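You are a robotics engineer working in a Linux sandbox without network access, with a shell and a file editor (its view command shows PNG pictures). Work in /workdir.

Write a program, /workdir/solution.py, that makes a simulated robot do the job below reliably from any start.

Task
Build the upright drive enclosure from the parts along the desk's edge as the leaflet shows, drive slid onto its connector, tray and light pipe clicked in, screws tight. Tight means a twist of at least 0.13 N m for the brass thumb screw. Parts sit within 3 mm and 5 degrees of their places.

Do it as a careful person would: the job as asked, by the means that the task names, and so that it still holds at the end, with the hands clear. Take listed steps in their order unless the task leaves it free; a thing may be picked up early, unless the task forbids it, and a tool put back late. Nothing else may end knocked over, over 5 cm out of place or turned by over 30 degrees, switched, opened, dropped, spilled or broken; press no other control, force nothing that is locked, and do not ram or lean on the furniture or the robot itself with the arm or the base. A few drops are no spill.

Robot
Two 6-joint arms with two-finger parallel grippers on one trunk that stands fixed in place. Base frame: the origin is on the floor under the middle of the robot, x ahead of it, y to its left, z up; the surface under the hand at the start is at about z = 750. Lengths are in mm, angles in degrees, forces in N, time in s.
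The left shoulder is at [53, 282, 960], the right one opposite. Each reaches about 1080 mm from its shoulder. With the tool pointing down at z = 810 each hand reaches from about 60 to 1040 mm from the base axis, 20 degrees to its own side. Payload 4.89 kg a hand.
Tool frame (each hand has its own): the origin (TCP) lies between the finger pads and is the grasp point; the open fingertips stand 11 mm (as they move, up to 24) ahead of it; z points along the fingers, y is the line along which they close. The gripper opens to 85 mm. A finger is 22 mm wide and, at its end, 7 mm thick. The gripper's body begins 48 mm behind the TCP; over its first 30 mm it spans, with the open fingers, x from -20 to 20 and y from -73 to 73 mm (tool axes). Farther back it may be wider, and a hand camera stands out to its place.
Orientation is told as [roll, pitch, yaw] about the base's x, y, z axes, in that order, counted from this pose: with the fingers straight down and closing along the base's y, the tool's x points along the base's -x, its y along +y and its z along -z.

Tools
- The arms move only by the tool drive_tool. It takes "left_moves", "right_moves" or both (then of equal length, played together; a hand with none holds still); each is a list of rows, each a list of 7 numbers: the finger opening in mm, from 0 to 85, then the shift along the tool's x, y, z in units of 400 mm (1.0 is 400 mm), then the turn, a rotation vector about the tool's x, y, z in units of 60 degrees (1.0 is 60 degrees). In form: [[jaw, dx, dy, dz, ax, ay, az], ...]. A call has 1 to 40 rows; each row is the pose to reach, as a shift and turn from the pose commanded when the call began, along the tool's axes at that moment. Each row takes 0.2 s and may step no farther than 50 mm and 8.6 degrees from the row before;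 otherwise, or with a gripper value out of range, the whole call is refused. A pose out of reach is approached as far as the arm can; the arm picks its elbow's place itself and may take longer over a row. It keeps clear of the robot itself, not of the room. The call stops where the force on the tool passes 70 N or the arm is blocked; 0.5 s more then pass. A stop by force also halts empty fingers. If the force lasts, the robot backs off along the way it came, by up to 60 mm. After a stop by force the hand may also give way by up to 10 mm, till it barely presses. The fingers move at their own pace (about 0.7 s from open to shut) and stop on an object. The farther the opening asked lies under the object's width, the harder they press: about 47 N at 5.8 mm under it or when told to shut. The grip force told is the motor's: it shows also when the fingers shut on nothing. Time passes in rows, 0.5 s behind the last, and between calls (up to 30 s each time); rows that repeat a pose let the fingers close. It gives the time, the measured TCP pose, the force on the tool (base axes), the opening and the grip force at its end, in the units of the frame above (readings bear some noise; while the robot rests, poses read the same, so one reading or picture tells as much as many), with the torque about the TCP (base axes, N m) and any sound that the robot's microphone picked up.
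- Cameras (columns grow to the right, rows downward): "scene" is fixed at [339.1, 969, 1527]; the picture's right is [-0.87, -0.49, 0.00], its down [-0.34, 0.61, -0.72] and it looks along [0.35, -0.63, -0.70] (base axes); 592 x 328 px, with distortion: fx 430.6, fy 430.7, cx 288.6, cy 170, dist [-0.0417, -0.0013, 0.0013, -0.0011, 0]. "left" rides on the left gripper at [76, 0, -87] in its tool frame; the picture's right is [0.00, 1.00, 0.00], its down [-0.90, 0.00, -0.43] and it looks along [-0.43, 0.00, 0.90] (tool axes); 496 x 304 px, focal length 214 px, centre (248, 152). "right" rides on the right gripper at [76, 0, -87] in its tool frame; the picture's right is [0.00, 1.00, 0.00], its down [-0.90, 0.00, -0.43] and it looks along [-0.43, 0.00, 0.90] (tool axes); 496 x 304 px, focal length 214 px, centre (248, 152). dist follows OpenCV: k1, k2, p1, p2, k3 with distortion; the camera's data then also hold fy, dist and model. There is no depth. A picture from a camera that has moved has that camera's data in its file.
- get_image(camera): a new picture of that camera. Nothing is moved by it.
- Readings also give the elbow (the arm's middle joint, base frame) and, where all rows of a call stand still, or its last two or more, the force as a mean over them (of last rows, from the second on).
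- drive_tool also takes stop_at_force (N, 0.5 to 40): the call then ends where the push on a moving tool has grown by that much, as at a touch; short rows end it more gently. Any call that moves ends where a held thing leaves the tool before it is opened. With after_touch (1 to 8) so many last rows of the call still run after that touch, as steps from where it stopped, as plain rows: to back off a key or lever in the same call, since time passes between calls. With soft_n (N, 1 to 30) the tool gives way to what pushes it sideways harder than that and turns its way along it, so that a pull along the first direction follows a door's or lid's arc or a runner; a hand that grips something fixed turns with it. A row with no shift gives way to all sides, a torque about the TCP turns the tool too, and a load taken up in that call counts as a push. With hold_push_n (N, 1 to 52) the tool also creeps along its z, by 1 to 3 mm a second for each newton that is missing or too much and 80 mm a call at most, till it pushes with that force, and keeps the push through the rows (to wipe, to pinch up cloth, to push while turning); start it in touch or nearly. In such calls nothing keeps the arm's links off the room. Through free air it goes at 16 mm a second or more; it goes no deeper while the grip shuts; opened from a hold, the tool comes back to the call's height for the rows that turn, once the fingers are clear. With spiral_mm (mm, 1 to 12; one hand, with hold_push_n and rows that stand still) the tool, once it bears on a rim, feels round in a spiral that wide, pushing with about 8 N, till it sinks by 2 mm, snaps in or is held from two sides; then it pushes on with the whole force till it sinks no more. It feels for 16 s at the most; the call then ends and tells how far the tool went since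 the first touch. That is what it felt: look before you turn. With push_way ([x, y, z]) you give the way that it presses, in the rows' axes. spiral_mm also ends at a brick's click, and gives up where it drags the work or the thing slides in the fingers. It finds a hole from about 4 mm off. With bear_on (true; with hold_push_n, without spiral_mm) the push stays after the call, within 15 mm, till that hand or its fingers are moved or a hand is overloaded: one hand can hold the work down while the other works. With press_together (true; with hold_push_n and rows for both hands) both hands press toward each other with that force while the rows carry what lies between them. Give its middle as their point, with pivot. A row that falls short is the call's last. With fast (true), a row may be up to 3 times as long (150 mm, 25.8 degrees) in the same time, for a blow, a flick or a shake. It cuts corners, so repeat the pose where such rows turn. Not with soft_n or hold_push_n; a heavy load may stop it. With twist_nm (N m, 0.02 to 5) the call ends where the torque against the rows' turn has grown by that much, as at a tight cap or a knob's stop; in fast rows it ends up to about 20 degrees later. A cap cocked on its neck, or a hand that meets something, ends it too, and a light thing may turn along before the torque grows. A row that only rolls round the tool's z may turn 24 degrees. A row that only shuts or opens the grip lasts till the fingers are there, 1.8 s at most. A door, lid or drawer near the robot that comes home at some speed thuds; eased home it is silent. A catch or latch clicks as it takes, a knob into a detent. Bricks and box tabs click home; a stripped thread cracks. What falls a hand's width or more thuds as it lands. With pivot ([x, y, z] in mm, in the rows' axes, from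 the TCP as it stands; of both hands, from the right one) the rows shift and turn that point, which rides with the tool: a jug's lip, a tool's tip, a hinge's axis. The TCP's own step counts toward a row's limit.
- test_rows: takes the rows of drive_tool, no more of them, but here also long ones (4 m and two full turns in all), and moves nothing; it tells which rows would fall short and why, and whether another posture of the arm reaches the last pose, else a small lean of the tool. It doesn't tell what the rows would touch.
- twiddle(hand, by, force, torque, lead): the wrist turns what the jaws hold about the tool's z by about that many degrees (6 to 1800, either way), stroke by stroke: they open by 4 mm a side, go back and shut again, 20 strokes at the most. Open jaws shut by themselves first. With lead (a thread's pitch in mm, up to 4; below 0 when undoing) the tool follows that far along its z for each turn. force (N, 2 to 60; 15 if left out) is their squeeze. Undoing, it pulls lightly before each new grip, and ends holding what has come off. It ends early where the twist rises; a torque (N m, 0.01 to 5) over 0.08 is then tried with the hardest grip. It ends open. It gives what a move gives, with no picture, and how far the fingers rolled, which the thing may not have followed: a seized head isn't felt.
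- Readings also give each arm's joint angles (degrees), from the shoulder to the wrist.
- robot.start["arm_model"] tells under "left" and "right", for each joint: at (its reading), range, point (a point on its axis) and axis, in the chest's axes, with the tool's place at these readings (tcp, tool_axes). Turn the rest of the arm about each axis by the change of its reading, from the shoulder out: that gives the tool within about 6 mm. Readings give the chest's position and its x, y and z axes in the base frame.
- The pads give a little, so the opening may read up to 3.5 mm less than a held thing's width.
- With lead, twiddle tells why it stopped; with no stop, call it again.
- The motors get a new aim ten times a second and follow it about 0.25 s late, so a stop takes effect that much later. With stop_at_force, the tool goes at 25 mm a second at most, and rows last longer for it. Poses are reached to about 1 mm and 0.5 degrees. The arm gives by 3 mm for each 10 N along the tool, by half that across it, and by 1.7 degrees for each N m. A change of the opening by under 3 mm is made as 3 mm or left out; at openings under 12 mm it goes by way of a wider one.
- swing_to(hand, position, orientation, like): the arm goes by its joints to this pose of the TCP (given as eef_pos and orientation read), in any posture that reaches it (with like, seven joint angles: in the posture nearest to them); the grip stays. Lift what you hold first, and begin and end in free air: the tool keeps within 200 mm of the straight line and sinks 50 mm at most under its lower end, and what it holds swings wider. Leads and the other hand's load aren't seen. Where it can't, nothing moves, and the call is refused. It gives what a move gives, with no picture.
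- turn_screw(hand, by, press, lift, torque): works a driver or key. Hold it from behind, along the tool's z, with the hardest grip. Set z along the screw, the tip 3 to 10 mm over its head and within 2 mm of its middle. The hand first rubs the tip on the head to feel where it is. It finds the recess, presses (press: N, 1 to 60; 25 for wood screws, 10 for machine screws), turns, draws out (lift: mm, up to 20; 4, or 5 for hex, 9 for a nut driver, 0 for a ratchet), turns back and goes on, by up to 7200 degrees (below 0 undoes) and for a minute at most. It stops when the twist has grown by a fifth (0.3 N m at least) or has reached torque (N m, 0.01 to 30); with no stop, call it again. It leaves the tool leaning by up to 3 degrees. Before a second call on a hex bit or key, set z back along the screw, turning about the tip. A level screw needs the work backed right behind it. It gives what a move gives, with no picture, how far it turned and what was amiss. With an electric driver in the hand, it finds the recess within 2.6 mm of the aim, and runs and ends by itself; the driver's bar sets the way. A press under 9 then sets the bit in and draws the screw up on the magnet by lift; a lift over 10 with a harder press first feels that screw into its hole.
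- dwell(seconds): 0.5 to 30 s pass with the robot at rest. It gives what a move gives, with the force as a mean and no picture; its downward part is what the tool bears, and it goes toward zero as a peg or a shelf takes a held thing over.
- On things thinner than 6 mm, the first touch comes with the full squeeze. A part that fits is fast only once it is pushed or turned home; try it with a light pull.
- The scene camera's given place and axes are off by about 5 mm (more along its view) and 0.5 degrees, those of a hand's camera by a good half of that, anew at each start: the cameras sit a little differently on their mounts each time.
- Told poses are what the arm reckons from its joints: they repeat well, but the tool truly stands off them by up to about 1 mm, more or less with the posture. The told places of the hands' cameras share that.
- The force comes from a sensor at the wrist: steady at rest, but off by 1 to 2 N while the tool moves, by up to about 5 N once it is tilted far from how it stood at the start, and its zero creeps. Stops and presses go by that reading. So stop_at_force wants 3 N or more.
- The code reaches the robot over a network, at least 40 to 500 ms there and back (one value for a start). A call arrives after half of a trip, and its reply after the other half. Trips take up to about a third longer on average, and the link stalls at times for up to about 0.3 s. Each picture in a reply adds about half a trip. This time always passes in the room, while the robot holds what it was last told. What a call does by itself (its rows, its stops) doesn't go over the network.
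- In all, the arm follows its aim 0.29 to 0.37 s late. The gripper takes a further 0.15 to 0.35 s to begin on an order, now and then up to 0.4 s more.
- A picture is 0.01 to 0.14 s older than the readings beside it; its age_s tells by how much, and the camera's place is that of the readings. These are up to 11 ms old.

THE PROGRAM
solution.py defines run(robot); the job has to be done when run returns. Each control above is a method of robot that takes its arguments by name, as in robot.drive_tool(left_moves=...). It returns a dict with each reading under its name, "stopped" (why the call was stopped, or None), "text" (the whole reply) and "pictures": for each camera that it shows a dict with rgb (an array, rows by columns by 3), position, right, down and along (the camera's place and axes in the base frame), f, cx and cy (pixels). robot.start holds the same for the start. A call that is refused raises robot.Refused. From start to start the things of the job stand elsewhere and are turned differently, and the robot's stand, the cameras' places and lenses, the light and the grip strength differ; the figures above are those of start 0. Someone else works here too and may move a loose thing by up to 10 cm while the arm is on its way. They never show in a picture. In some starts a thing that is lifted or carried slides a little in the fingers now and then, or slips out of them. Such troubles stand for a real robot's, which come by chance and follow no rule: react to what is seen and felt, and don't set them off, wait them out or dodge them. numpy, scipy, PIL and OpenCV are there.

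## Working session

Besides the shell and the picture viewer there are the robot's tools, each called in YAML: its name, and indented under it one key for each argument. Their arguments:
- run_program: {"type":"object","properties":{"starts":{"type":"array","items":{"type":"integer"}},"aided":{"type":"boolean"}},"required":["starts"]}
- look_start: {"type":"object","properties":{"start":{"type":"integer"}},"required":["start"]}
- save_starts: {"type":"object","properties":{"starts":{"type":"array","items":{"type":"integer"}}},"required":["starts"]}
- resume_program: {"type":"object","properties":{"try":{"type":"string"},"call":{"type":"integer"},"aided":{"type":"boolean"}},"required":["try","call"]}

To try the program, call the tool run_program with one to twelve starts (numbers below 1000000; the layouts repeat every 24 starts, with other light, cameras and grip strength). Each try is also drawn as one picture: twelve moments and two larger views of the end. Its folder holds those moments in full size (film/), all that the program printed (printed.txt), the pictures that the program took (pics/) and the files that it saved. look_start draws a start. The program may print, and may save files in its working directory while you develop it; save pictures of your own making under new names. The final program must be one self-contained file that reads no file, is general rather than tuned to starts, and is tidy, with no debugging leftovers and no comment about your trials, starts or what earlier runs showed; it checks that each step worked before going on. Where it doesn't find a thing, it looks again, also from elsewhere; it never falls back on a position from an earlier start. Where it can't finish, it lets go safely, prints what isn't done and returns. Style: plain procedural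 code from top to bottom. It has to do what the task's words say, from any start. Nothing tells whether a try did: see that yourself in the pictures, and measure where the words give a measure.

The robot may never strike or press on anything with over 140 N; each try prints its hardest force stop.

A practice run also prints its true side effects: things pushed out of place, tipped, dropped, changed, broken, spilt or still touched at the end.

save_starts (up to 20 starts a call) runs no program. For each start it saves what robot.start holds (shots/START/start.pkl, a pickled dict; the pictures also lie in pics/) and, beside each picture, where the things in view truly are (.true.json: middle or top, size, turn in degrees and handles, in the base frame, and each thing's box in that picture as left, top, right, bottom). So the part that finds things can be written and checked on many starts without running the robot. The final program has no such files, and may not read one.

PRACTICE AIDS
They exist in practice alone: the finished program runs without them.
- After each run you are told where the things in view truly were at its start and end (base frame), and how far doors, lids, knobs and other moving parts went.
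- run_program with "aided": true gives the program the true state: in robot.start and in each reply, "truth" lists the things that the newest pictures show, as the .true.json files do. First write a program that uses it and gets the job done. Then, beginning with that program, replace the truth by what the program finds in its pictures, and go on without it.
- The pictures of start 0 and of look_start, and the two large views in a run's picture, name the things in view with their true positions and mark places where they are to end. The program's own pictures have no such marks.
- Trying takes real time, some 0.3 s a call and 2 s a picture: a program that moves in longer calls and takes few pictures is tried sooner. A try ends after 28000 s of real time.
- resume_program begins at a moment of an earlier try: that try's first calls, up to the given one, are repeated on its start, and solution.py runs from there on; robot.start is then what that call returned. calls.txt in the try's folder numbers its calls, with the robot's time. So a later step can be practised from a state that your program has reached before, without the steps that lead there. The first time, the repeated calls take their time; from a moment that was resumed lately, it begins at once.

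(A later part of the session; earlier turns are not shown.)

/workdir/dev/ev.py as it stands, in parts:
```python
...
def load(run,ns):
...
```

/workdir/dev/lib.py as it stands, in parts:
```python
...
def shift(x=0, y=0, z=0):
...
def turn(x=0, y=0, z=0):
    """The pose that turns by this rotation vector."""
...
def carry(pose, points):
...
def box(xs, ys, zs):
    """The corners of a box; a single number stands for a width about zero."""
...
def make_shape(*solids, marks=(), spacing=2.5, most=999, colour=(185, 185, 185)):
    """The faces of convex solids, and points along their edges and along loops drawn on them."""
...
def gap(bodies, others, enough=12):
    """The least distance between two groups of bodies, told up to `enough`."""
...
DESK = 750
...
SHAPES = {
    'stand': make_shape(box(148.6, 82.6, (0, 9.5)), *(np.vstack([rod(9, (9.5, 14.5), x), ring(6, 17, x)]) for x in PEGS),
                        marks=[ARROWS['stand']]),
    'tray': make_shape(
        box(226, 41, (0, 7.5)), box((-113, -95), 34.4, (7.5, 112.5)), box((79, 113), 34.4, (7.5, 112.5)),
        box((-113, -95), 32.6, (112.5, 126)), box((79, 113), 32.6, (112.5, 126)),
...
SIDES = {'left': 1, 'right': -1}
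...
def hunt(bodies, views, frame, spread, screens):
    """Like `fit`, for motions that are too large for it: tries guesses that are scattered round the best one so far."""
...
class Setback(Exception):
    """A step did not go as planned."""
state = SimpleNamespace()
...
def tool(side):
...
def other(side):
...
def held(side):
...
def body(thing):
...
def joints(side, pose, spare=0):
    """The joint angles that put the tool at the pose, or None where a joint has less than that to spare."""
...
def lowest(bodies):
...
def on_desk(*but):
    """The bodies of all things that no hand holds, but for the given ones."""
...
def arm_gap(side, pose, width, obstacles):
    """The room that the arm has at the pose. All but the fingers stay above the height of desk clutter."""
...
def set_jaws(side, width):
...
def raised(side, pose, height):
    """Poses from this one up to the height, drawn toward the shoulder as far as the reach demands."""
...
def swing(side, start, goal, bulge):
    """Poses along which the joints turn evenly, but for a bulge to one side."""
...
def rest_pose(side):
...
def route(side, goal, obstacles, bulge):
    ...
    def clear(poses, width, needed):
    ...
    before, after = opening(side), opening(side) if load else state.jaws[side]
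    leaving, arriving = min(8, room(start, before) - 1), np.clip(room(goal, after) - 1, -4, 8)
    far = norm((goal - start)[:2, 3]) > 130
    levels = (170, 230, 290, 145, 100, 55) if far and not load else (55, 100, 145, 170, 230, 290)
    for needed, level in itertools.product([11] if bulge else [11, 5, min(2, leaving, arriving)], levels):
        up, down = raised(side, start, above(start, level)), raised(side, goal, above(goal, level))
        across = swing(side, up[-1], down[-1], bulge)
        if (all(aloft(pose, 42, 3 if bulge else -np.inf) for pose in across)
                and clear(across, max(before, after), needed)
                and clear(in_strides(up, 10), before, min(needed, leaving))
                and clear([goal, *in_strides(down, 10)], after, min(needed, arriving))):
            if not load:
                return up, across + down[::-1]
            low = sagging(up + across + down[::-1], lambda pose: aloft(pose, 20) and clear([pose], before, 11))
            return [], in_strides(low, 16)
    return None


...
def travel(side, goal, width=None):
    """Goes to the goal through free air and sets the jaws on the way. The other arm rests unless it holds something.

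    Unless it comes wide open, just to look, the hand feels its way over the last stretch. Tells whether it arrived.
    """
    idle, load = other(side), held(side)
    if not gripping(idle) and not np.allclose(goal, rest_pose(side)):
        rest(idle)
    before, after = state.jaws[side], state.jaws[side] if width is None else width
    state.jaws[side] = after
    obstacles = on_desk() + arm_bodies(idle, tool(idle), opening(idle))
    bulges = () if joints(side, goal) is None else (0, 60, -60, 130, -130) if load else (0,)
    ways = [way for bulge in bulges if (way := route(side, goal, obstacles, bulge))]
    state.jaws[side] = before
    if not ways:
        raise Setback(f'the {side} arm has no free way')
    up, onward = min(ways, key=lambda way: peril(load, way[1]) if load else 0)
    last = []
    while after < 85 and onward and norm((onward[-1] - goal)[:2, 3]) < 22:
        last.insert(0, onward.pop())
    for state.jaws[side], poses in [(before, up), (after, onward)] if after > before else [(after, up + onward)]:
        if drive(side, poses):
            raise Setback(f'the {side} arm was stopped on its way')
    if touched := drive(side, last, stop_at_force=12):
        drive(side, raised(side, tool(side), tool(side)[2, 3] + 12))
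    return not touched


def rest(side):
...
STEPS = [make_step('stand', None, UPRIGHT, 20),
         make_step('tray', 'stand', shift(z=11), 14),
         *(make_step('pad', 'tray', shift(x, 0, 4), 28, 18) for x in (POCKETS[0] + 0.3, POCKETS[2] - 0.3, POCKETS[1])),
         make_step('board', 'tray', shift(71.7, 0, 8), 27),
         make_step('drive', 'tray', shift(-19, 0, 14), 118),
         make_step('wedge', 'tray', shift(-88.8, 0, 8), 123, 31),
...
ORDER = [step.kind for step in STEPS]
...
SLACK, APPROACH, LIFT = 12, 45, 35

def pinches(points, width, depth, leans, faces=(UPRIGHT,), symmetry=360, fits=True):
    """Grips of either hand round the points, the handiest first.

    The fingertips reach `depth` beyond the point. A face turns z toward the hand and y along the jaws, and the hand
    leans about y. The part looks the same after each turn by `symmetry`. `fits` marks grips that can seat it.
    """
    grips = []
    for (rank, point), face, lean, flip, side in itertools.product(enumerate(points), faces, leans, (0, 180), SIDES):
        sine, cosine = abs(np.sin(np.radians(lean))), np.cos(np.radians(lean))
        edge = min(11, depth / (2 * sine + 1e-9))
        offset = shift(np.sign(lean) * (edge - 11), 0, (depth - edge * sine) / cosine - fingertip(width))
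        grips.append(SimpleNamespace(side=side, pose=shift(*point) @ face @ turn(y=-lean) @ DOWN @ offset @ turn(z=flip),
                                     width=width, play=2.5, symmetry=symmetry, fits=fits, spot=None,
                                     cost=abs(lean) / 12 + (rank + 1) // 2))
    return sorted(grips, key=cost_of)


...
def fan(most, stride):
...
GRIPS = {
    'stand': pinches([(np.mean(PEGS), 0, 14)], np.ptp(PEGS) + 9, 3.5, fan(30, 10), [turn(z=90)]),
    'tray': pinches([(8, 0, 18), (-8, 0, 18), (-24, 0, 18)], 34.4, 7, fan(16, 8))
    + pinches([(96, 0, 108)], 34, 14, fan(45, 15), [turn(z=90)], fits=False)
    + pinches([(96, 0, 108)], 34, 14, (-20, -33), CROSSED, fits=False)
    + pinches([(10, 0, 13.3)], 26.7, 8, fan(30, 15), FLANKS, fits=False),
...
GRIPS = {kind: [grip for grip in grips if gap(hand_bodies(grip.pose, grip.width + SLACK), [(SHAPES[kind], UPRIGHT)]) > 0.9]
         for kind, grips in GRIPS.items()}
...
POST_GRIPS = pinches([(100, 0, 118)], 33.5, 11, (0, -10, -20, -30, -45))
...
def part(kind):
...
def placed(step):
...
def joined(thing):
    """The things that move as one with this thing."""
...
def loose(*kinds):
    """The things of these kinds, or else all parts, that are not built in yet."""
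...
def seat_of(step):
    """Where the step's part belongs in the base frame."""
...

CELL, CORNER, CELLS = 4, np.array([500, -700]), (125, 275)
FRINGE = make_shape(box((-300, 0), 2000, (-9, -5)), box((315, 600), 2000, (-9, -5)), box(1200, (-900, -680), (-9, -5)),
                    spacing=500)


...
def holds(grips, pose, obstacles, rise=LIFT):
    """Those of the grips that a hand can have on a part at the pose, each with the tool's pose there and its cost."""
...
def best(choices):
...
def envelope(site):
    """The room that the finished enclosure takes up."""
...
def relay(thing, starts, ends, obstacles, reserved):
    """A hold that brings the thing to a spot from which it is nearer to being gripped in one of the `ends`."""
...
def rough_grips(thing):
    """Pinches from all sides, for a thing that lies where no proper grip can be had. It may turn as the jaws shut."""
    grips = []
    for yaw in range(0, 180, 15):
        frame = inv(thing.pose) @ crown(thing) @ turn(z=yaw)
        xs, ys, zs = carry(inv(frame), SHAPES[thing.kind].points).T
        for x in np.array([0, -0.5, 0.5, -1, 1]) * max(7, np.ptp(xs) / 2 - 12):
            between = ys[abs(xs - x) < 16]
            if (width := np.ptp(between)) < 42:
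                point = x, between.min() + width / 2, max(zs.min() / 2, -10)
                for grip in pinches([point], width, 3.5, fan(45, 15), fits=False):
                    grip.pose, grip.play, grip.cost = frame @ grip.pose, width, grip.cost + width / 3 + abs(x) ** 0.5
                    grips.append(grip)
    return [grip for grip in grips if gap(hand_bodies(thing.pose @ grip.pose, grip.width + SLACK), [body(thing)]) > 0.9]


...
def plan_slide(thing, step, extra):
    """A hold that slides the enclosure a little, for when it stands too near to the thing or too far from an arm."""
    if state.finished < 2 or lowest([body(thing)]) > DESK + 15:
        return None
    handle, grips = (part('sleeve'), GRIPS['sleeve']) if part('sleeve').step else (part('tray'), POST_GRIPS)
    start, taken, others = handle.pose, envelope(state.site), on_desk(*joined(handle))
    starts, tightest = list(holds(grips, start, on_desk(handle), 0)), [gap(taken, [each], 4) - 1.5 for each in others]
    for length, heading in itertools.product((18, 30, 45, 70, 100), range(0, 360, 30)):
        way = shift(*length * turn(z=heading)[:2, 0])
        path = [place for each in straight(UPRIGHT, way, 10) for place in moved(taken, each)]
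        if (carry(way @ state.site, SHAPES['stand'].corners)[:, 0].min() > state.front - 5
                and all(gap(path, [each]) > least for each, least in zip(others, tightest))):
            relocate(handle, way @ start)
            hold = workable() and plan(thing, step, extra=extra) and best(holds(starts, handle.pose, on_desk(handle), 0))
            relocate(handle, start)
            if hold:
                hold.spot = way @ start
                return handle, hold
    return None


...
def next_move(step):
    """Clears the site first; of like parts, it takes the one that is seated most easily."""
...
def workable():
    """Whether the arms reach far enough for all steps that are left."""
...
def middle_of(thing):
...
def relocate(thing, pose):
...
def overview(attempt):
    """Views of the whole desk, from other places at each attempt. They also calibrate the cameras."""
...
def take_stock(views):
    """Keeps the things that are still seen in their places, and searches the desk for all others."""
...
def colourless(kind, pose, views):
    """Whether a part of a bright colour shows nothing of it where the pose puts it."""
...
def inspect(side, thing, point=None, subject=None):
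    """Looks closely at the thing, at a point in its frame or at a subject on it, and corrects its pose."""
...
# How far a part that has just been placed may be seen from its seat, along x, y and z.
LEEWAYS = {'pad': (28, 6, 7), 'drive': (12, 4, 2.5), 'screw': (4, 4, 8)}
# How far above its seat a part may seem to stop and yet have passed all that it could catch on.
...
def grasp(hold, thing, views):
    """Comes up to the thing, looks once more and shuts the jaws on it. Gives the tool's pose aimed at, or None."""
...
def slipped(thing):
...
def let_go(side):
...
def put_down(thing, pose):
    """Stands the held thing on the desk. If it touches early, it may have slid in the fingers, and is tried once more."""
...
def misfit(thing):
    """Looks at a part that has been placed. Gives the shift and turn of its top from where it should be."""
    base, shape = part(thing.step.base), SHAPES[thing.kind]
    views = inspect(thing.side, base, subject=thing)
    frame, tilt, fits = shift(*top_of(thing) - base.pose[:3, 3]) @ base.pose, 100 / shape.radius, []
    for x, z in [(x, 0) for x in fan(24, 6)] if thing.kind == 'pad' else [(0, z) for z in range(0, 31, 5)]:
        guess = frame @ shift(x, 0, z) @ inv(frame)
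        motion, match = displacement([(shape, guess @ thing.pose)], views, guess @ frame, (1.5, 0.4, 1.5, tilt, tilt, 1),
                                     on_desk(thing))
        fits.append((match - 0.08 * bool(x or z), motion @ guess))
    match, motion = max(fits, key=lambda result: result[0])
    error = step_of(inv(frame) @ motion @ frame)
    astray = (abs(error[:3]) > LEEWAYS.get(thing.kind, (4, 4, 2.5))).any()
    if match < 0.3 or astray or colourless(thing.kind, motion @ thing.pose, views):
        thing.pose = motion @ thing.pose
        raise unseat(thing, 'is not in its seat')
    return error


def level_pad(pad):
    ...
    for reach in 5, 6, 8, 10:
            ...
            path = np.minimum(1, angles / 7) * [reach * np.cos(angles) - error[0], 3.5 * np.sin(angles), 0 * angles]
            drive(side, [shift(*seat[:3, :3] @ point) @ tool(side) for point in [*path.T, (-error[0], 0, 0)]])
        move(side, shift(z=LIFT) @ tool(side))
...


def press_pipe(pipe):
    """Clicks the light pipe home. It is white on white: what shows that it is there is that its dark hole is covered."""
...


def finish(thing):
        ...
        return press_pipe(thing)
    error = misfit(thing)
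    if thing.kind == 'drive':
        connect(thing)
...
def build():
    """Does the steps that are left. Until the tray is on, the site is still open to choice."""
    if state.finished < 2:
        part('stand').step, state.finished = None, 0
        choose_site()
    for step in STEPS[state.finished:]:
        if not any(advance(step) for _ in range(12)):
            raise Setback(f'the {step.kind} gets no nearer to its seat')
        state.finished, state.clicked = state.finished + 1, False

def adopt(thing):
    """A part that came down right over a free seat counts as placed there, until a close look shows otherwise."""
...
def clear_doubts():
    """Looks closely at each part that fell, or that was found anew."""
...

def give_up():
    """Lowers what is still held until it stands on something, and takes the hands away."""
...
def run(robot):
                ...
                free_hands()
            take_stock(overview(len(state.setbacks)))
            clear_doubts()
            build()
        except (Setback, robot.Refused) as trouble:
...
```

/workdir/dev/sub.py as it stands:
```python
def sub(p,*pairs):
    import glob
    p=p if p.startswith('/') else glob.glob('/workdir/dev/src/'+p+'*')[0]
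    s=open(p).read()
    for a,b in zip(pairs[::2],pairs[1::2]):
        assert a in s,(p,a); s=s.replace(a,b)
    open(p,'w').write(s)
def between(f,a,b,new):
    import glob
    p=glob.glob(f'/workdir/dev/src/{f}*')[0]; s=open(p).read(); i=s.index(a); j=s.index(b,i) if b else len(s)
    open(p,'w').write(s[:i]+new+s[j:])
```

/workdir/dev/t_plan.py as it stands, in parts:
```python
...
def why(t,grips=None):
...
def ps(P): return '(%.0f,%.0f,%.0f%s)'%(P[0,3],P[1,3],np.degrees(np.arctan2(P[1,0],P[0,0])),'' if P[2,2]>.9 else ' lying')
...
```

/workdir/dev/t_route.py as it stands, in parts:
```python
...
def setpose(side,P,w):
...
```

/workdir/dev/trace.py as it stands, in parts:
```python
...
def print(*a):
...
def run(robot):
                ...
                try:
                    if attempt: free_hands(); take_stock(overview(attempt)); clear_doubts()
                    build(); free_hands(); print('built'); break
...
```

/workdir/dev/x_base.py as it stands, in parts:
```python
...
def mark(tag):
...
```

View /workdir/v/a.png

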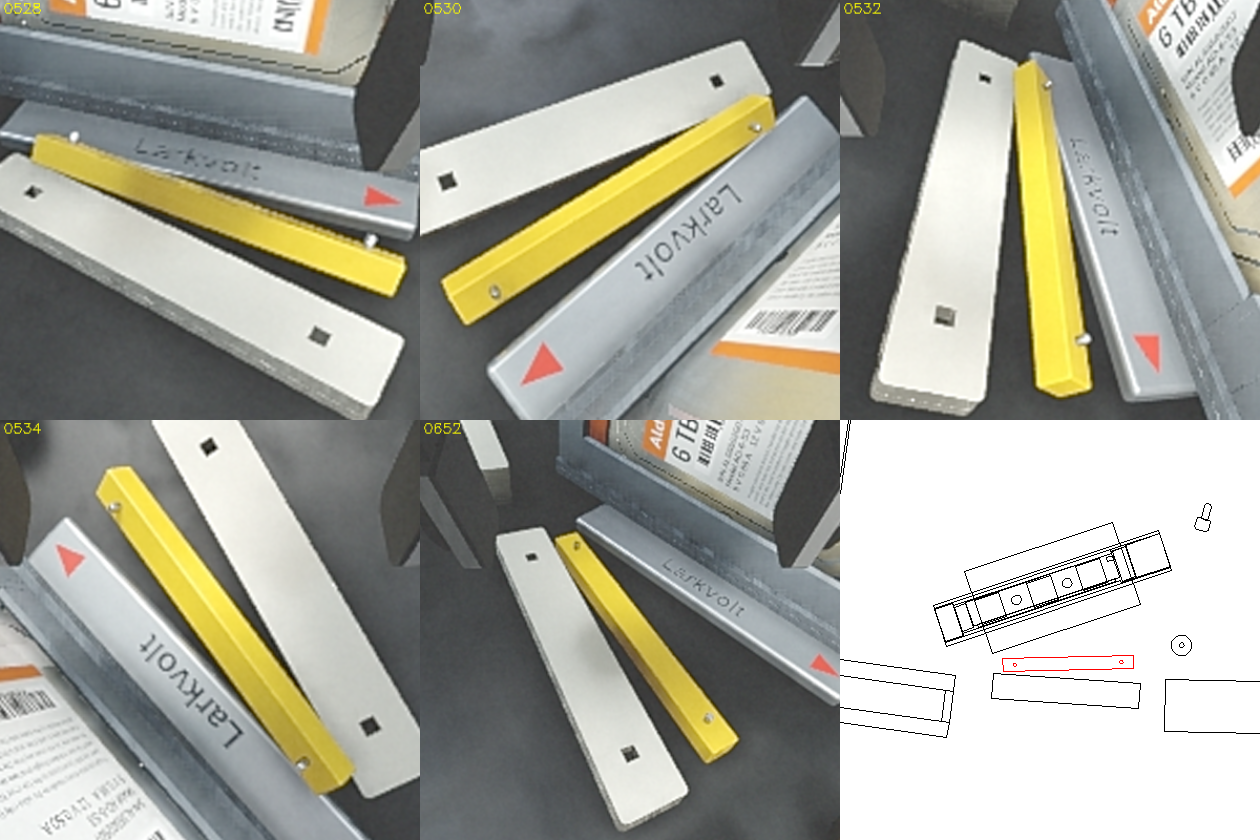

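```bash
cd /workdir && cat > /tmp/a.py <<'E'
import sys; sys.argv=['x','none','x']
from t_route import *
mark('046_start90',41); step=STEPS[state.finished]; state.spare=6; state.site=part('stand').pose
t,h=next_move(step); state.spare=3; side=h.side
at=best(holds([h],t.pose,on_desk(t))).at; setpose(side,shift(z=LIFT)@at,h.width); setpose(other(side),rest_pose(other(side)),85)
t.hand=side; t.in_hand=inv(h.pose); state.jaws[side]=0
goal=shift(z=25)@h.at; start=tool(side)
print(t.kind,joints(side,start),joints(side,goal),goal[:3,3],goal[:3,2])
ob=on_desk()
for lv in (55,145,230,290):
    up,down=raised(side,start,start[2,3]+lv-35),raised(side,goal,goal[2,3]+lv-25)
    print(lv,up[-1][:3,3],down[-1][:3,3])
    print('  ',[(int(gap([(SHAPES[t.kind],p@t.in_hand)],ob)),int(arm_gap(side,p,40,ob))) for p in up[-1:]+swing(side,up[-1],down[-1],0)[::3]+down[::-1]])
mark('046_start92',652); state.spare=6; state.site=part('stand').pose; t=part('rail'); why(t)
print('workable',workable(), 'holder',len(list(holds(GRIPS['rail holder'],part('rail holder').pose,on_desk(part('rail holder'))))))
R=rough_grips(t); print(len(R),len(list(holds(R,t.pose,on_desk(t)))),len(list(holds(R,t.pose,on_desk(t,part('rail holder'))))))
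E
dev/py /tmp/a.py; ls runs/046_start92/mark_6*
```

```text
sleeve [ -4.37  40.77  70.52 111.56  90.08  89.76] [-13.4   26.58  95.89 122.47  90.   136.6 ] [695.05 433.5  887.6 ] [ 0. -0. -1.]
55 [811.96 343.42 918.05] [695.05 433.5  917.6 ]
   [(12, 12), (12, 12), (6, 12), (-11, 12), (-3, 12), (-2, 12), (-5, 12), (-9, 12), (-13, 12)]
145 [ 811.96  343.42 1008.05] [ 695.05  433.5  1007.6 ]
   [(12, 12), (12, 12), (9, 12), (12, 12), (12, 12), (12, 12), (12, 12), (12, 12), (10, 12), (4, 12), (-1, 12), (-7, 12), (-13, 12)]
230 [ 811.96  343.42 1093.05] [ 695.05  433.5  1092.6 ]
   [(12, 12), (12, 12), (12, 12), (12, 12), (12, 12), (12, 12), (12, 12), (12, 12), (12, 12), (12, 12), (12, 12), (12, 12), (9, 12), (3, 12), (-2, 12), (-7, 12), (-13, 12)]
290 [ 811.96  343.42 1153.05] [ 695.05  433.5  1152.6 ]
   [(12, 12), (12, 12), (12, 12), (12, 12), (12, 12), (12, 12), (12, 12), (12, 12), (12, 12), (12, 12), (12, 12), (12, 12), (12, 12), (12, 12), (10, 12), (4, 12), (-1, 12), (-7, 12), (-13, 12)]
   left False [-0. -0. -1.] [ 0.02 -1.    0.  ] desk 12 [('stand', 0), ('drive', -11), ('rail holder', -3)]
   left False [-0. -0. -1.] [-0.02  1.   -0.  ] desk 12 [('drive', 1), ('rail holder', -3)]
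   right False [-0. -0. -1.] [ 0.02 -1.    0.  ] desk 12 [('stand', 0), ('drive', -11), ('rail holder', -3)]
   right False [-0. -0. -1.] [-0.02  1.   -0.  ] desk 12 [('drive', 1), ('rail holder', -3)]
   left False [-0. -0. -1.] [-0.02  1.   -0.  ] desk 12 [('tray', -3), ('stand', 0), ('drive', -11), ('rail holder', -3)]
   left False [-0. -0. -1.] [ 0.02 -1.    0.  ] desk 12 [('drive', 1), ('rail holder', -3)]
   right False [-0. -0. -1.] [-0.02  1.   -0.  ] desk 12 [('tray', -3), ('stand', 0), ('drive', -11), ('rail holder', -3)]
   right False [-0. -0. -1.] [ 0.02 -1.    0.  ] desk 12 [('drive', 1), ('rail holder', -3)]
   left False [ 0.02 -0.71 -0.71] [ 0.02 -0.71  0.71] desk 12 [('tray', -19), ('wedge', -17), ('stand', 1), ('drive', -19), ('rail holder', -4)]
   right False [-0.02  0.71 -0.71] [-0.02  0.71  0.71] desk 12 [('rail holder', -3)]
   left False [ 0.02 -0.71 -0.71] [-0.02  0.71 -0.71] desk -13 [('tray', -17), ('wedge', -17), ('drive', -19)]
   right False [-0.02  0.71 -0.71] [ 0.02 -0.71 -0.71] desk -13 []
workable True holder 0
812 0 174
runs/046_start92/mark_605_rail.pkl
runs/046_start92/mark_623_rail.pkl
runs/046_start92/mark_641_rail.pkl
runs/046_start92/mark_64_tray.pkl
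runs/046_start92/mark_652_rail.pkl
runs/046_start92/mark_691_rail.pkl
```

```bash
cd /workdir && cat > /tmp/a.py <<'E'
from t_plan import *
mark('046_start90',41); step=STEPS[state.finished]; state.spare=6; state.site=part('stand').pose
t,h=next_move(step)
print(ps(h.spot),[(u.kind,ps(u.pose),round(g)) for u in state.things if u is not t and (g:=gap([(SHAPES[t.kind],h.spot)],[body(u)],40))<40])
print(carry(part('leaflet').pose,SHAPES['leaflet'].corners).round()[::2])
E
dev/py /tmp/a.py; grep -h -o "leaflet \[[^]]*\]" runs/04[56]*/log.txt | sort | uniq | tr '\n' ' ' | cut -c1-700
```

```text
(760,396,-30) [('leaflet', '(777,632,-79)', -1)]
[[ 644.  821.  750.]
 [ 834.  856.  750.]
 [ 721.  408.  750.]
 [ 910.  443.  750.]
 [ 795.  849. 1015.]
 [ 795.  849. 1015.]
 [ 872.  436. 1015.]
 [ 872.  436. 1015.]]
leaflet [749. 619. 750.] leaflet [750. 491. 750.] leaflet [752. 614. 750.] leaflet [773. 495. 750.] leaflet [777. 632. 750.] leaflet [780. 599. 750.] leaflet [783. 541. 750.] leaflet [784. 576. 750.] leaflet [786. 471. 750.] leaflet [788. 635. 750.] leaflet [794. 559. 750.] leaflet [807. 514. 750.] leaflet [827. 464. 750.] leaflet [828. 537. 750.] leaflet [828. 600. 750.] leaflet [828. 684. 750.] leaflet [829. 701. 750.] leaflet [830. 718. 750.] leaflet [833. 679. 750.] leaflet [836. 493. 750.] leaflet [837. 580. 750.] leaflet [839. 685. 750.] leaflet [840. 576. 750.] leaflet [862. 578. 750.] 
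```

```bash
cd /workdir && dev/lg 046_start86 514 600 'MOVE|!!|track rail|track wedge|set_jaws l|pick_up l' | cut -c1-210; echo; dev/lg 046_start93 345 420 'MOVE|!!|track board|sink|misfit b' | cut -c1-210; echo; dev/lg 046_start88 415 433 'press|!!' | cut -c1-150; dev/py dev/drops.py 046 | cut -c1-200
```

```text
530 . pick_up>grasp>set_jaws l 4 [859.2 216.1 871.8] [-0.2 -10.0 92.1] F [-0.1 1.0 -0.1] w 40.3
531 . <genexpr>>pick_up l 7 [859.1 216.3 906.4] [-0.3 -9.9 92.1] F [1.0 0.5 -1.1] w 20.9 stop 7: the held thing left the tool
531 !! Setback: something has slipped from the left hand. drive<move<pick_up<advance<advance<<genexpr>
532 . _run_code>free_hands>set_jaws l 4 [859.0 216.1 906.2] [-0.2 -9.9 92.1] F [1.1 0.6 -1.2] w 0.0
533 . free_hands>let_go>set_jaws l 4 [859.0 216.1 906.2] [-0.3 -9.9 92.1] F [1.2 0.3 -1.2] w 12.1
575 MOVE sleeve : sleeve (859.4 218.9 750.0 yaw -87.9 up [-0.1 0.2]) left z [-0.2 0. -1. ] at [ 2.1 0. 122.2] 
593 . pick_up>grasp>set_jaws l 4 [858.7 216.2 872.4] [-0.1 -10.1 92.2] F [0.7 0.4 -0.4] w 40.3
594 . <genexpr>>pick_up l 7 [858.8 216.5 906.4] [-0.2 -10.1 92.2] F [0.6 0.6 -0.4] w 18.4 stop 7: the held thing left the tool
594 !! Setback: something has slipped from the left hand. drive<move<pick_up<advance<advance<<genexpr>
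595 . _run_code>free_hands>set_jaws l 4 [858.8 216.5 906.5] [-0.1 -10.1 92.2] F [0.5 0.5 -0.4] w 0.0
596 . free_hands>let_go>set_jaws l 4 [858.8 216.5 906.5] [-0.1 -10.1 92.2] F [0.4 0.6 -0.3] w 12.1

359 . fit_in>sink>feel r 13 [720.6 -40.2 871.3] [0.3 0.1 90.1] F [-0.6 0.7 0.4] w 29.9 stop 13: force
366 misfit board None ['.44' '.50'] [-1.4 0.4 -2.4 -1.2 -1.1 -0.3] 0.53 TRUE-mid [-0.8 0.9 -2.4] yaw -179 tilt 90
366 !! Setback: the board is not in its seat. misfit<misfit<finish<advance<advance<<genexpr>
405 track board 0.79 moved [0. 0. 0. 0. 0. 0.] (721.8 -34.3 770.5 yaw 89.9 up [ 1.1 -1.2]) TRUE-mid [-0.8 0.9 -2.4] yaw -179 tilt 90
405 MOVE board : board (721.8 -34.3 770.5 yaw 89.9 up [ 1.1 -1.2]) right z [ 0. 0. -1.] at [ -6. 0. 103.7] 
413 track board 0.62 moved [-1.2 1.6 -3.7 1.8 1.6 0.9] (720.3 -35.4 766.7 yaw 90.7 up [-0.6 0.6]) TRUE-mid [-0.8 0.7 1.3] yaw -179 tilt 90

417 . finish>connect>press r 10 hold=8 [723.6 51.9 861.6] [0.1 0.3 79.6] F [-3.3 -5.4 -0.2] w 25.9
418 . finish>connect>press r 10 hold=8 [724.3 54.4 861.9] [0.1 0.3 79.6] F [-3.7 -6.7 0.1] w 25.9
419 . finish>connect>press r 10 hold=12 [724.5 54.7 862.1] [0.1 0.5 79.7] F [-5.6 -12.6 2.5] w 25.9
420 . finish>connect>press r 10 hold=17 [724.4 55.4 861.9] [0.0 0.4 79.7] F [-5.5 -15.6 3.0] w 25.9
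421 . finish>connect>press r 10 hold=22 [725.3 56.6 861.9] [0.2 0.3 79.8] F [-7.2 -19.0 5.6] w 25.9
422 . finish>connect>press r 10 hold=27 [725.1 58.0 861.9] [0.0 0.3 79.7] F [-8.2 -24.1 8.5] w 25.9
423 . finish>connect>press r 10 hold=33 [725.8 60.1 862.4] [0.1 0.4 79.6] F [-9.8 -30.2 10.5] w 25.9
424 . finish>connect>press r 10 hold=39 [726.1 62.4 862.4] [0.1 0.4 79.6] F [-9.6 -34.7 12.3] w 25.9
425 . finish>connect>press r 10 hold=45 [726.7 64.4 862.7] [0.0 0.7 79.6] F [-11.5 -40.5 15.0] w 25.9
426 . finish>connect>press r 10 hold=52 [727.5 68.4 861.6] [0.1 -0.1 79.6] F [-11.3 -45.5 15.8] w 25.9
427 . finish>connect>press r 10 hold=52 [727.9 72.3 860.9] [-0.1 0.4 79.6] F [-12.3 -45.9 16.0] w 25.9
428 . finish>connect>press r 8 hold=1 [725.6 70.6 859.5] [-0.4 -1.6 79.5] F [1.9 -2.8 1.7] w 25.9
429 . finish>connect>press r 8 hold=1 [725.3 70.1 859.5] [-0.4 -1.6 79.6] F [1.6 -1.7 2.0] w 25.9
433 !! Setback: the drive does not go onto its connector. connect<finish<advance<advance<<genexpr>
046_start84 528 rail  travel rows 22 way [-39. -85. 148.] ('landed', [9.0, 21.0, 757.0], 0)
046_start84 897 sleeve  travel rows 18 way [14. 67. 39.] ('landed', [-22.0, -22.0, 810.0], 0)
046_start85 566 sleeve  travel rows 16 way [ -1.   0. 141.] ('landed', [1.0, -3.0, 810.0], 0)
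046_start85 674 screw  travel rows 15 way [-37.  50.  42.] ('landed', [12.0, -11.0, 760.0], 90)
046_start85 736 screw relay travel rows 13 way [-32.   6.  55.] ('landed', [3.0, 1.0, 761.0], 180)
046_start85 818 screw relay travel rows 26 way [ 6. -4. 43.] ('landed', [6.0, 35.0, 760.0], 90)
046_start86 531 sleeve  pick_up rows 7 way [-0.  0. 35.] ('landed', [-0.0, 3.0, 810.0], 0)
046_start86 594 sleeve  pick_up rows 7 way [ 0.  0. 34.] ('landed', [0.0, 2.0, 810.0], 0)
046_start86 702 screw  travel rows 26 way [137. -16. 119.] ('landed', [3.0, -3.0, 760.0], 90)
046_start92 478 rail  travel rows 13 way [ 2.  2. 62.] ('landed', [27.0, 26.0, 762.0], 145)
```

```bash
cd /workdir && ls runs | sed 's/_start.*//' | uniq | tail -14 | tr '\n' ' '; dev/py dev/drops.py 035 036 037 038 039 040 041 042 043 044 045 046 | sed -E 's/^(...)_start([0-9]+) +[0-9]+ ([a-z]+) .*way (\[[^]]*\]) (.*)$/\3 \1_\2 \5/' | sed "s/('landed', //; s/\.0//g; s/)$//" | sort | awk '{k=$1; $1=""; a[k]=a[k] " |" $0} END {for (k in a) print k ":" a[k] "\n"}'
```

```text
033 034 035 036 037 038 039 040 041 042 043 044 045 046 stand: | 035_10 [10, 9, 760], 1 | 035_9 [13, -18, 758], 0 | 036_21 [11, 1, 758], 0

pipe: | 040_35 [-41, -89, 757], 90 | 045_72 [-52, -25, 757], 90 | 045_80 [-4, -12, 757], 90

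pad: | 035_2 [0, -14, 778], 150 | 035_8 [-39, -88, 755], 0 | 036_13 [1, 2, 773], 16 | 039_13 [72, 6, 755], 0 | 039_19 None | 039_19 [101, 10, 755], 180 | 039_32 [2, 1, 755], 0 | 040_26 [-12, 44, 755], 180 | 040_26 [-4, 36, 762], 90 | 040_26 [30, -38, 755], 0 | 040_36 [7, 6, 762], 90 | 044_63 [228, -163, 755], 0 | 045_82 [34, 3, 755], 0

board: | 036_13 [-2, 73, 760], 0 | 045_81 [24, -58, 760], 0

rail: | 035_2 [22, 57, 757], 180 | 039_19 [1, -1, 757], 0 | 040_48 [0, 0, 757], 0 | 046_84 [9, 21, 757], 0 | 046_92 [27, 26, 762], 145

drive: | 039_2 [-1, -1, 805], 90 | 045_81 [-2, 1, 805], 90

screw: | 035_0 [14, -9, 762], 1 | 039_20 [1, -0, 762], 0 | 040_28 [-8, -24, 762], 1 | 040_35 [-4, -13, 760], 90 | 045_72 [-7, 14, 760], 90 | 045_80 [-0, -0, 762], 0 | 045_81 [4, -8, 762], 0 | 046_85 [12, -11, 760], 90 | 046_85 [3, 1, 761], 180 | 046_85 [6, 35, 760], 90 | 046_86 [3, -3, 760], 90

tray: | 035_2 [12, -21, 813], 0 | 036_20 [-2, -40, 813], 0 | 039_2 [96, 152, 777], 84 | 039_21 [45, 88, 769], 92 | 044_49 [-0, 11, 824], 0

sleeve: | 035_8 [-10, 2, 812], 1 | 039_1 [6, 86, 810], 0 | 039_19 [10, -5, 810], 0 | 040_35 [5, -0, 810], 0 | 046_84 [-22, -22, 810], 0 | 046_85 [1, -3, 810], 0 | 046_86 [-0, 3, 810], 0 | 046_86 [0, 2, 810], 0
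```

```bash
cd /workdir && cat dev/t_sim.py dev/lay.py; for s in 12 36 84; do grep -h -m1 STOCK runs/0*_start$s/log.txt 2>/dev/null | tail -1 | cut -c1-200; done
```

```text
"""kinematic dry run: perfect robot, perfect vision"""
from t_plan import *
import traceback
class Refused(Exception): pass
class Fake:
    Refused=Refused
    def __init__(s):
        s.T=dict(left=shift(702,252,987)@DOWN,right=shift(718,-355,1012)@DOWN); s.w=dict(left=85,right=85); s.calls=s.rows=s.pics=0; s.next_w=None
        s.start=s.reading(); s.start['pictures']={h:dict(f=214,cx=248,cy=152) for h in SIDES}
    def reading(s,stopped=None,text=''):
        r=dict(stopped=stopped,text=text)
        for h in SIDES:
            r[h+'_eef_pos']=s.T[h][:3,3].tolist(); r[h+'_orientation']=Rotation.from_matrix((s.T[h]@DOWN)[:3,:3]).as_euler('xyz',degrees=True).tolist(); r[h+'_gripper_width']=s.w[h]; r[h+'_force']=[0,0,0]
        return r
    def drive_tool(s,left_moves=None,right_moves=None,**o):
        h='left' if left_moves else 'right'; rows=left_moves or right_moves; s.calls+=1; s.rows+=len(rows); T0=P=s.T[h]; stop=None
        for r in rows:
            Q=T0@nudge(np.array(r[1:])*np.repeat((400,60),3)); d=step_of(inv(P)@Q)
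            if norm(d[:3])>50 or norm(d[3:])>(24 if norm(d[3:5])<.01 and norm(d[:3])<.01 else 8.6): raise Refused(f'step {d}')
            if joints(h,Q,-4) is None: print('   OUT OF REACH',h,Q[:3,3],joints(h,Q,-np.inf))
            elif abs(joints(h,Q,-4)-joints(h,P,-np.inf)).max()>25: print('   JUMP',h,joints(h,Q,-4),joints(h,P,-np.inf))
            P=Q
        s.T[h]=P; w=rows[-1][0]; s.w[h]=w if w else (s.w[h] if held(h) else s.next_w or 0)
        return s.reading('touch' if o.get('stop_at_force')==6 and len(rows)<40 else None,'heard: snap' if 'hold_push_n' in o else '')
    def twiddle(s,hand,**o): s.T[hand]=shift(z=-5)@s.T[hand]@turn(z=-100); s.w[hand]=29; return s.reading('rose to the torque')
def flook(side): state.lens=dict(f=214,centre=np.array([247.5,151.5])); state.robot.pics+=1; return SimpleNamespace(hand=[])
def fover(a):
    for side,st in STATIONS.items():
        for x,y,yaw,lean in st: travel(side,shift(x-15*(a%2),y+25*SIDES[side]*(a%3),1060)@turn(z=yaw)@turn(y=-lean)@DOWN,85); flook(side)
_grasp=lib.grasp
def fgrasp(hold,*a):
    state.robot.next_w=hold.width; r=_grasp(hold,*a); state.robot.next_w=None; return r
def fsink(t,level,*a): move(t.hand,shift(z=level-t.pose[2,3])@tool(t.hand))
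def fpins(t,pose,aside,depth): line_up(t,pose); move(t.hand,shift(z=-10)@tool(t.hand))
def ffeel(side,goal,stride=0):
    if held(side): goal=shift(z=9)@goal
    elif opening(side)<4: goal=shift(z=0)@goal
    move(side,goal); return True
lib.touch_down=lambda side:move(side,shift(z=-18)@tool(side)); lib.look=flook; lib.overview=fover; lib.track=lambda *a:None; lib.confirm=lambda *a:True; lib.look_past=lambda t:flook(t.hand); lib.grasp=fgrasp; lib.sink=fsink; lib.sink_pins=fpins; lib.feel=ffeel
lib.refined=lambda k,P,*a:(P,0.5+0.5*any(np.allclose(P,t.pose) for t in state.things))
def fmisfit(t): inspect(t.grip.side,part(t.step.base),subject=t); return np.zeros(6)
lib.misfit=fmisfit; _ins=lib.inspect; lib.inspect=lambda *a,**k:_ins(*a,**k)[:0]
OUT=[]
_nm=lib.next_move
def fnm(step):
    t,h=_nm(step); OUT.append(f'{t.kind}:{h.side[0]}{h.cost:.0f}'+('' if h.spot is None else '->'+ps(h.spot))); return t,h
lib.next_move=fnm
_cs=lib.choose_site
def fcs(): _cs(); OUT.clear()
lib.choose_site=fcs
class Stop(Exception): pass
def fprint(m):
    print('  ',m)
    if 'Setback' in m: print('     ','>'.join(f.name for f in traceback.extract_tb(sys.exc_info()[2])[3:]),state.finished); pickle.dump(([dict(vars(t),step=t.step and [x is t.step for x in STEPS].index(True)) for t in state.things],state.site),open(f'/tmp/fail{s}.pkl','wb')); raise Stop
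lib.print=fprint
for s in map(int,sys.argv[1:]):
    lib.take_stock=lambda v:setup(s); r=Fake(); t0=time.time()
    try: run(r)
    except Stop: pass
    print(s,'calls',r.calls,'pics',r.pics,'%.0fs'%(time.time()-t0),ps(state.site),*[o for o in OUT if '->' in o or int(o.split(':')[1][1:])>14],flush=True); OUT.clear()
from dv import *
def things_of(s):
    T=[SimpleNamespace(kind=k,pose=P.copy(),hand=None,seat=None) for k,P in poses(s)]
    t=[t for t in TRUTH[s] if t['name']=='enclosure leaflet'][0]
    T.append(SimpleNamespace(kind='leaflet',pose=shift(*t['centre'][:2],750)@turn(z=t['yaw']),hand=None,seat=None)); return T
def draw(things,title='',front=None,K=0.42,extra=()):
    im=np.full((int(520*K),int(1500*K),3),40,np.uint8)
    px=lambda p:np.c_[(780-p[:,1])*K,(1060-p[:,0])*K].round().astype(np.int32)
    for x in range(600,1050,100): cv2.line(im,*map(tuple,px(np.array([[x,780],[x,-720]]))),(70,70,70),1)
    for y in range(-600,700,200): cv2.line(im,*map(tuple,px(np.array([[540,y],[1060,y]]))),(70,70,70) if y else (120,120,120),1)
    if front: cv2.line(im,*map(tuple,px(np.array([[front,780],[front,-720]]))),(0,0,255),1)
    for sh,P,k in sorted([(SHAPES[t.kind],t.pose,t.kind) for t in things],key=lambda b:carry(b[1],b[0].corners)[:,2].max()):
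        for so in sh.solids:
            h=cv2.convexHull(px(carry(P,so))); cv2.fillConvexPoly(im,h,[int(c) for c in sh.colour[::-1]*(0.6 if 'holder' in k or k=='leaflet' else 1)]); cv2.polylines(im,[h],True,(0,0,0))
        if k in ARROWS: cv2.fillConvexPoly(im,px(carry(P,ARROWS[k])),(0,0,255))
    for sh,P in extra:
        for so in sh.solids: cv2.polylines(im,[cv2.convexHull(px(carry(P,so)))],True,(255,0,255))
    cv2.putText(im,title,(3,14),0,0.5,(0,255,255),1); return im
def sheet(ims,out,cols=3):
    ims=ims+[ims[0]*0]*(-len(ims)%cols); cv2.imwrite(out,np.vstack([np.hstack([np.pad(i,((2,2),(2,2),(0,0))) for i in ims[r:r+cols]]) for r in range(0,len(ims),cols)]))
if __name__=='__main__':
    fr={s:desk_area(survey_views(s))[0][0] for s in range(24)}; pickle.dump(fr,open('dev/front.pkl','wb'))
    sheet([draw(things_of(s),str(s),fr[s]) for s in range(24)],'v/lay.png')
33 STOCK 624 sleeve [871. 269. 751.] leaflet [782. 541. 750.] tray [ 786. -427.  770.] board [ 683. -389.  753.] rail [899. 129. 753.] wedge [ 685. -340.  753.] parts holder [ 688. -295.  750.] stand 
33 STOCK 624 sleeve [872. 270. 752.] leaflet [783. 542. 750.] tray [ 786. -427.  770.] board [ 683. -388.  754.] rail [899. 130. 754.] wedge [ 685. -340.  753.] parts holder [ 688. -295.  750.] stand 
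33 STOCK 624 sleeve [871. 269. 752.] leaflet [783. 541. 750.] tray [ 786. -427.  770.] board [ 682. -388.  754.] rail [899. 129. 754.] wedge [ 685. -340.  754.] parts holder [ 688. -295.  750.] stand 
```

```bash
cd /workdir && cat > /tmp/e.py <<'E'
from sub import sub, between
sub('50','''                and clear(across, max(before, after), needed)
''','''                and all(clear(across, width, needed) for width in set(np.linspace(before, after, 3).round()))
''','if after > before else','if after != before else')
sub('60','''(125, 275)
FRINGE = make_shape(box((-300, 0), 2000, (-9, -5)), box((315, 600), 2000, (-9, -5)), box(1200, (-900, -680), (-9, -5)),
                    spacing=500)
''','''(125, 325)
FRINGE = make_shape(*(box(xs, 2000, (-9, -5)) for xs in ((-300, 0), (315, 600))),
                    *(box(1200, ys, (-9, -5)) for ys in ((-900, -680), (530, 900))), spacing=500)
''','''                for grip in pinches([point], width, 3.5, fan(45, 15), fits=False):
                    grip.pose, grip.play, grip.cost = frame @ grip.pose, width, grip.cost + width / 3 + abs(x) ** 0.5
                    grips.append(grip)
''','''                for snug in 0, 6:
                    for grip in pinches([point], width - snug, 3.5, fan(45, 15), fits=False):
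                        grip.pose, grip.play = frame @ grip.pose, width + snug
                        grip.cost += width / 3 + abs(x) ** 0.5 + 2 * snug
                        grips.append(grip)
''','''    handle, grips = (part('sleeve'), GRIPS['sleeve']) if part('sleeve').step else (part('tray'), POST_GRIPS)
    start, taken, others = handle.pose, envelope(state.site), on_desk(*joined(handle))
    starts, tightest = list(holds(grips, start, on_desk(handle), 0)), [gap(taken, [each], 4) - 1.5 for each in others]
''','''    handle = part('sleeve' if part('sleeve').step else 'drive' if part('wedge').step else 'tray')
    start, taken, others = handle.pose, envelope(state.site), on_desk(*joined(handle))
    grips = POST_GRIPS if handle.kind == 'tray' and part('drive').step else [grip for grip in GRIPS[handle.kind] if grip.fits]
    starts, tightest = list(holds(grips, start, on_desk(handle), 0)), [gap(taken, [each], 4) - 1.5 for each in others]
''','''POKES = ''','''WEDGE_GRIPS = pinches([(-92, 0, 108)], 72, 10, fan(30, 15), play=45)
POKES = ''','symmetry=360, fits=True):','symmetry=360, fits=True, play=2.5):','width=width, play=2.5,','width=width, play=play,',
'fan(45, 15), fits=False):\n                        grip.pose, grip.play = frame @ grip.pose, width + snug\n                        grip.cost += width / 3 + abs(x) ** 0.5 + 2 * snug\n',
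'fan(45, 15), fits=False, play=width + snug):\n                        grip.pose, grip.cost = frame @ grip.pose, grip.cost + width / 3 + abs(x) ** 0.5 + 2 * snug\n')
sub('80',"""LEEWAYS = {'pad': (28, 6, 7), 'drive': (12, 4, 2.5), 'screw': (4, 4, 8)}""","""LEEWAYS = dict.fromkeys(ORDER, (4, 4, 2.5)) | {'pad': (28, 6, 7), 'board': (4, 4, 4), 'drive': (12, 4, 2.5), 'screw': (4, 4, 8)}""",
'LEEWAYS.get(thing.kind, (4, 4, 2.5))','LEEWAYS[thing.kind]',
'''for point in [*path.T, (-error[0], 0, 0)]])''','''for point in [*path.T, (-error[0], 0, 0)]],
                  stop_at_force=25)''',
'''def press_pipe(''','''def right_wedge(wedge):
    """Looks at the wedge. Where it leans out to one side, jaws that shut across the post behind it stand it up."""
    known, tray = dict(vars(wedge)), part('tray')
    with contextlib.suppress(Setback):
        return misfit(wedge)
    vars(wedge).update(known)
    hold = best(holds(WEDGE_GRIPS, tray.pose, on_desk(tray)))
    if hold and grasp(hold, tray, []) is not None:
        let_go(hold.side)
    return misfit(wedge)


def press_pipe(''','''    error = misfit(thing)
    if thing.kind == 'drive':''','''    error = right_wedge(thing) if thing.kind == 'wedge' else misfit(thing)
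    if thing.kind == 'drive':''',
'''    """Does the steps that are left. Until the tray is on, the site is still open to choice."""
''','''    """Does the steps that are left.

    Until the tray is on, the site is still open to choice. Until the sleeve is on, a mishap may have upset wedge and rail.
    """
    if not part('sleeve').step:
        state.finished = min(state.finished, ORDER.index('wedge'))
''')
between('80','def adopt','def give_up','''def adopt(thing, within):
    """A part that lies so near to its free seat counts as placed there, until a close look shows otherwise."""
    for step in STEPS[2:]:
        if step.kind == thing.kind == ORDER[state.finished] and not placed(step) and not thing.step:
            offset = carry(inv(seat_of(step)), middle_of(thing)) - SHAPES[thing.kind].middle
            if (abs(offset) < ((26, 14, np.inf) if thing.kind == 'pad' else within)).all():
                thing.step, thing.pose, thing.doubted = step, seat_of(step), False


def survey():
    """Finds all things, and looks closely at each part that fell or that was found anew."""
    views = overview(len(state.setbacks))
    for _ in range(3):
        take_stock(views)
        for thing in [thing for thing in loose() if thing.doubted]:
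            with contextlib.suppress(Setback):
                inspect(thing.side, thing)
                adopt(thing, 0.7 * np.array(LEEWAYS[thing.kind]))
            thing.doubted = False
        lost = [thing.kind for thing in loose() if thing.missed]
        if not lost:
            return
    raise Setback(f'the {lost[0]} is not to be found')


def set_aside(thing):
    """Puts the held thing down in a free spot, or else back where it came from."""
    hold = relay(thing, [thing.grip], GRIPS[thing.kind], on_desk(), [])
    try:
        put_down(thing, hold.at @ inv(hold.pose) if hold else thing.origin)
    except Setback:
        if not thing.hand or slipped(thing):
            raise
        put_down(thing, thing.origin)


def free_hands():
    """Puts down what is still held, and brings both arms to rest."""
    state.spare = 3
    for side in SIDES:
        if thing := held(side):
            with contextlib.suppress(Setback):
                set_jaws(side, 0)
            if slipped(thing):
                thing.hand, thing.doubted, thing.pose = None, True, shift(z=DESK - lowest([body(thing)])) @ thing.pose
                adopt(thing, (12, 14, np.inf))
        if not held(side) and state.jaws[side] < 85:
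            let_go(side)
    for thing in filter(None, map(held, SIDES)):
        set_aside(thing)
    for side in sorted(SIDES, key=lambda side: -tool(side)[2, 3]):
        rest(side)


''')
sub('80','''            take_stock(overview(len(state.setbacks)))
            clear_doubts()
''','''            survey()
''')
sub('/workdir/dev/trace.py','free_hands(); take_stock(overview(attempt)); clear_doubts()','free_hands(); survey()')
E
dev/py /tmp/e.py && cat > /tmp/a.py <<'E'
from t_plan import *
mark('046_start92',652); state.spare=6; state.site=part('stand').pose
for i in range(5):
    t0=time.time(); t,h=next_move(STEPS[state.finished]); print(t.kind,ps(t.pose),h.side,h.width,h.spot is not None and ps(h.spot),time.time()-t0)
    if h.spot is None: break
    relocate(t,h.spot); state.site=part('stand').pose
mark('046_start84',693); print([(h.side,round(h.cost)) for h in holds(WEDGE_GRIPS,part('tray').pose,on_desk(part('tray')))])
from ev import *
import lib
for ns in [528,530],[532,534]:
    V=load('046_start92',ns); t=part('rail'); tr=[x for x in V[-1].truth if x['name']=='drive rail'][0]; print(tr['centre'],tr['yaw'],tr['tilt'],ps(t.pose))
    for roll in range(0,360,30):
        G=shift(*tr['centre'])@turn(z=tr['yaw'])@turn(x=roll)@shift(*-SHAPES['rail'].middle)
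        M,m=hunt([(SHAPES['rail'],G)],V,G@shift(*SHAPES['rail'].middle),(4,4,4,7,7,5),on_desk(t)); print(roll,'%.2f'%m,ps(M@G),colourless('rail',M@G,V))
E
dev/py /tmp/a.py
```

```text
rail (748,-17,91 lying) right 6.611287307626618 (812,-429,-90 lying) 6.10205602645874
rail (812,-429,-90 lying) right 12 False 3.726247787475586
[('left', 3), ('right', 7), ('left', 3), ('right', 7), ('left', 5), ('right', 5), ('left', 5), ('right', 5), ('left', 4), ('left', 4), ('right', 6), ('right', 7), ('left', 6), ('left', 6)]
[748.0, -17.0, 762.0] -86.0 145 (724.5 -13.8 754.0) x [-0.1 -1.   0. ] z [-0.  0.  1.]
0 0.43 (750.3 -16.5 759.4) x [ 0.1 -1.  -0. ] z [ 0.1 -0.   1. ] False
30 0.64 (755.7 -16.6 749.8) x [ 0.1 -1.  -0. ] z [-0.6 -0.1  0.8] False
60 0.67 (751.1 -16.8 756.8) x [ 0.1 -1.  -0. ] z [-0.8 -0.1  0.5] False
90 0.44 (754.7 -15.7 760.3) x [ 0.1 -1.  -0. ] z [-1.  -0.1  0.1] False
120 0.56 (750.0 -16.6 764.3) x [ 0.1 -1.  -0. ] z [-0.7 -0.  -0.7] False
150 0.63 (750.5 -16.9 764.6) x [ 0.1 -1.  -0. ] z [-0.6 -0.  -0.8] False
180 0.40 (745.7 -17.4 760.9) x [ 0.1 -1.  -0. ] z [ 0.1  0.  -1. ] False
210 0.54 (749.8 -17.2 757.9) x [ 0.1 -1.  -0. ] z [ 0.6  0.1 -0.8] False
240 0.61 (742.6 -17.4 762.1) x [ 0.1 -1.  -0. ] z [ 0.8  0.1 -0.5] False
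270 0.42 (744.4 -17.3 755.8) x [ 0.1 -1.  -0. ] z [ 1.   0.1 -0. ] False
300 0.47 (749.2 -16.6 764.9) x [ 0.1 -1.  -0. ] z [0.8 0.  0.5] False
330 0.65 (744.6 -18.2 756.7) x [ 0.1 -1.  -0. ] z [0.6 0.  0.8] False
[748.0, -17.0, 762.0] -86.0 145 (754.7 -16.8 755.3) x [ 0.1 -1.  -0. ] z [-1.  -0.1  0. ]
0 0.41 (751.8 -17.3 757.3) x [ 0.1 -1.  -0. ] z [-0. -0.  1.] False
30 0.52 (751.3 -16.3 756.0) x [ 0.1 -1.  -0. ] z [-0.8 -0.1  0.5] False
60 0.71 (751.3 -16.6 756.3) x [ 0.1 -1.  -0. ] z [-0.8 -0.1  0.5] False
90 0.47 (751.4 -16.4 756.2) x [ 0.1 -1.  -0. ] z [-0.9 -0.1  0.5] False
120 0.57 (750.5 -17.0 763.8) x [ 0.1 -1.  -0. ] z [-0.6 -0.  -0.8] False
150 0.67 (750.5 -17.1 763.7) x [ 0.1 -1.  -0. ] z [-0.6 -0.  -0.8] False
180 0.36 (751.7 -16.7 767.5) x [ 0.1 -1.  -0. ] z [ 0.  0. -1.] False
210 0.39 (744.9 -17.5 765.0) x [ 0.1 -1.  -0. ] z [ 0.5  0.1 -0.9] False
240 0.63 (742.8 -17.4 761.5) x [ 0.1 -1.  -0. ] z [ 0.9  0.1 -0.5] False
270 0.41 (741.9 -18.5 765.1) x [ 0.1 -1.  -0. ] z [ 1.   0.1 -0.3] False
300 0.59 (744.4 -17.1 755.6) x [ 0.1 -1.  -0. ] z [0.6 0.  0.8] False
330 0.69 (744.4 -17.2 755.8) x [ 0.1 -1.  -0. ] z [0.6 0.  0.8] False
```

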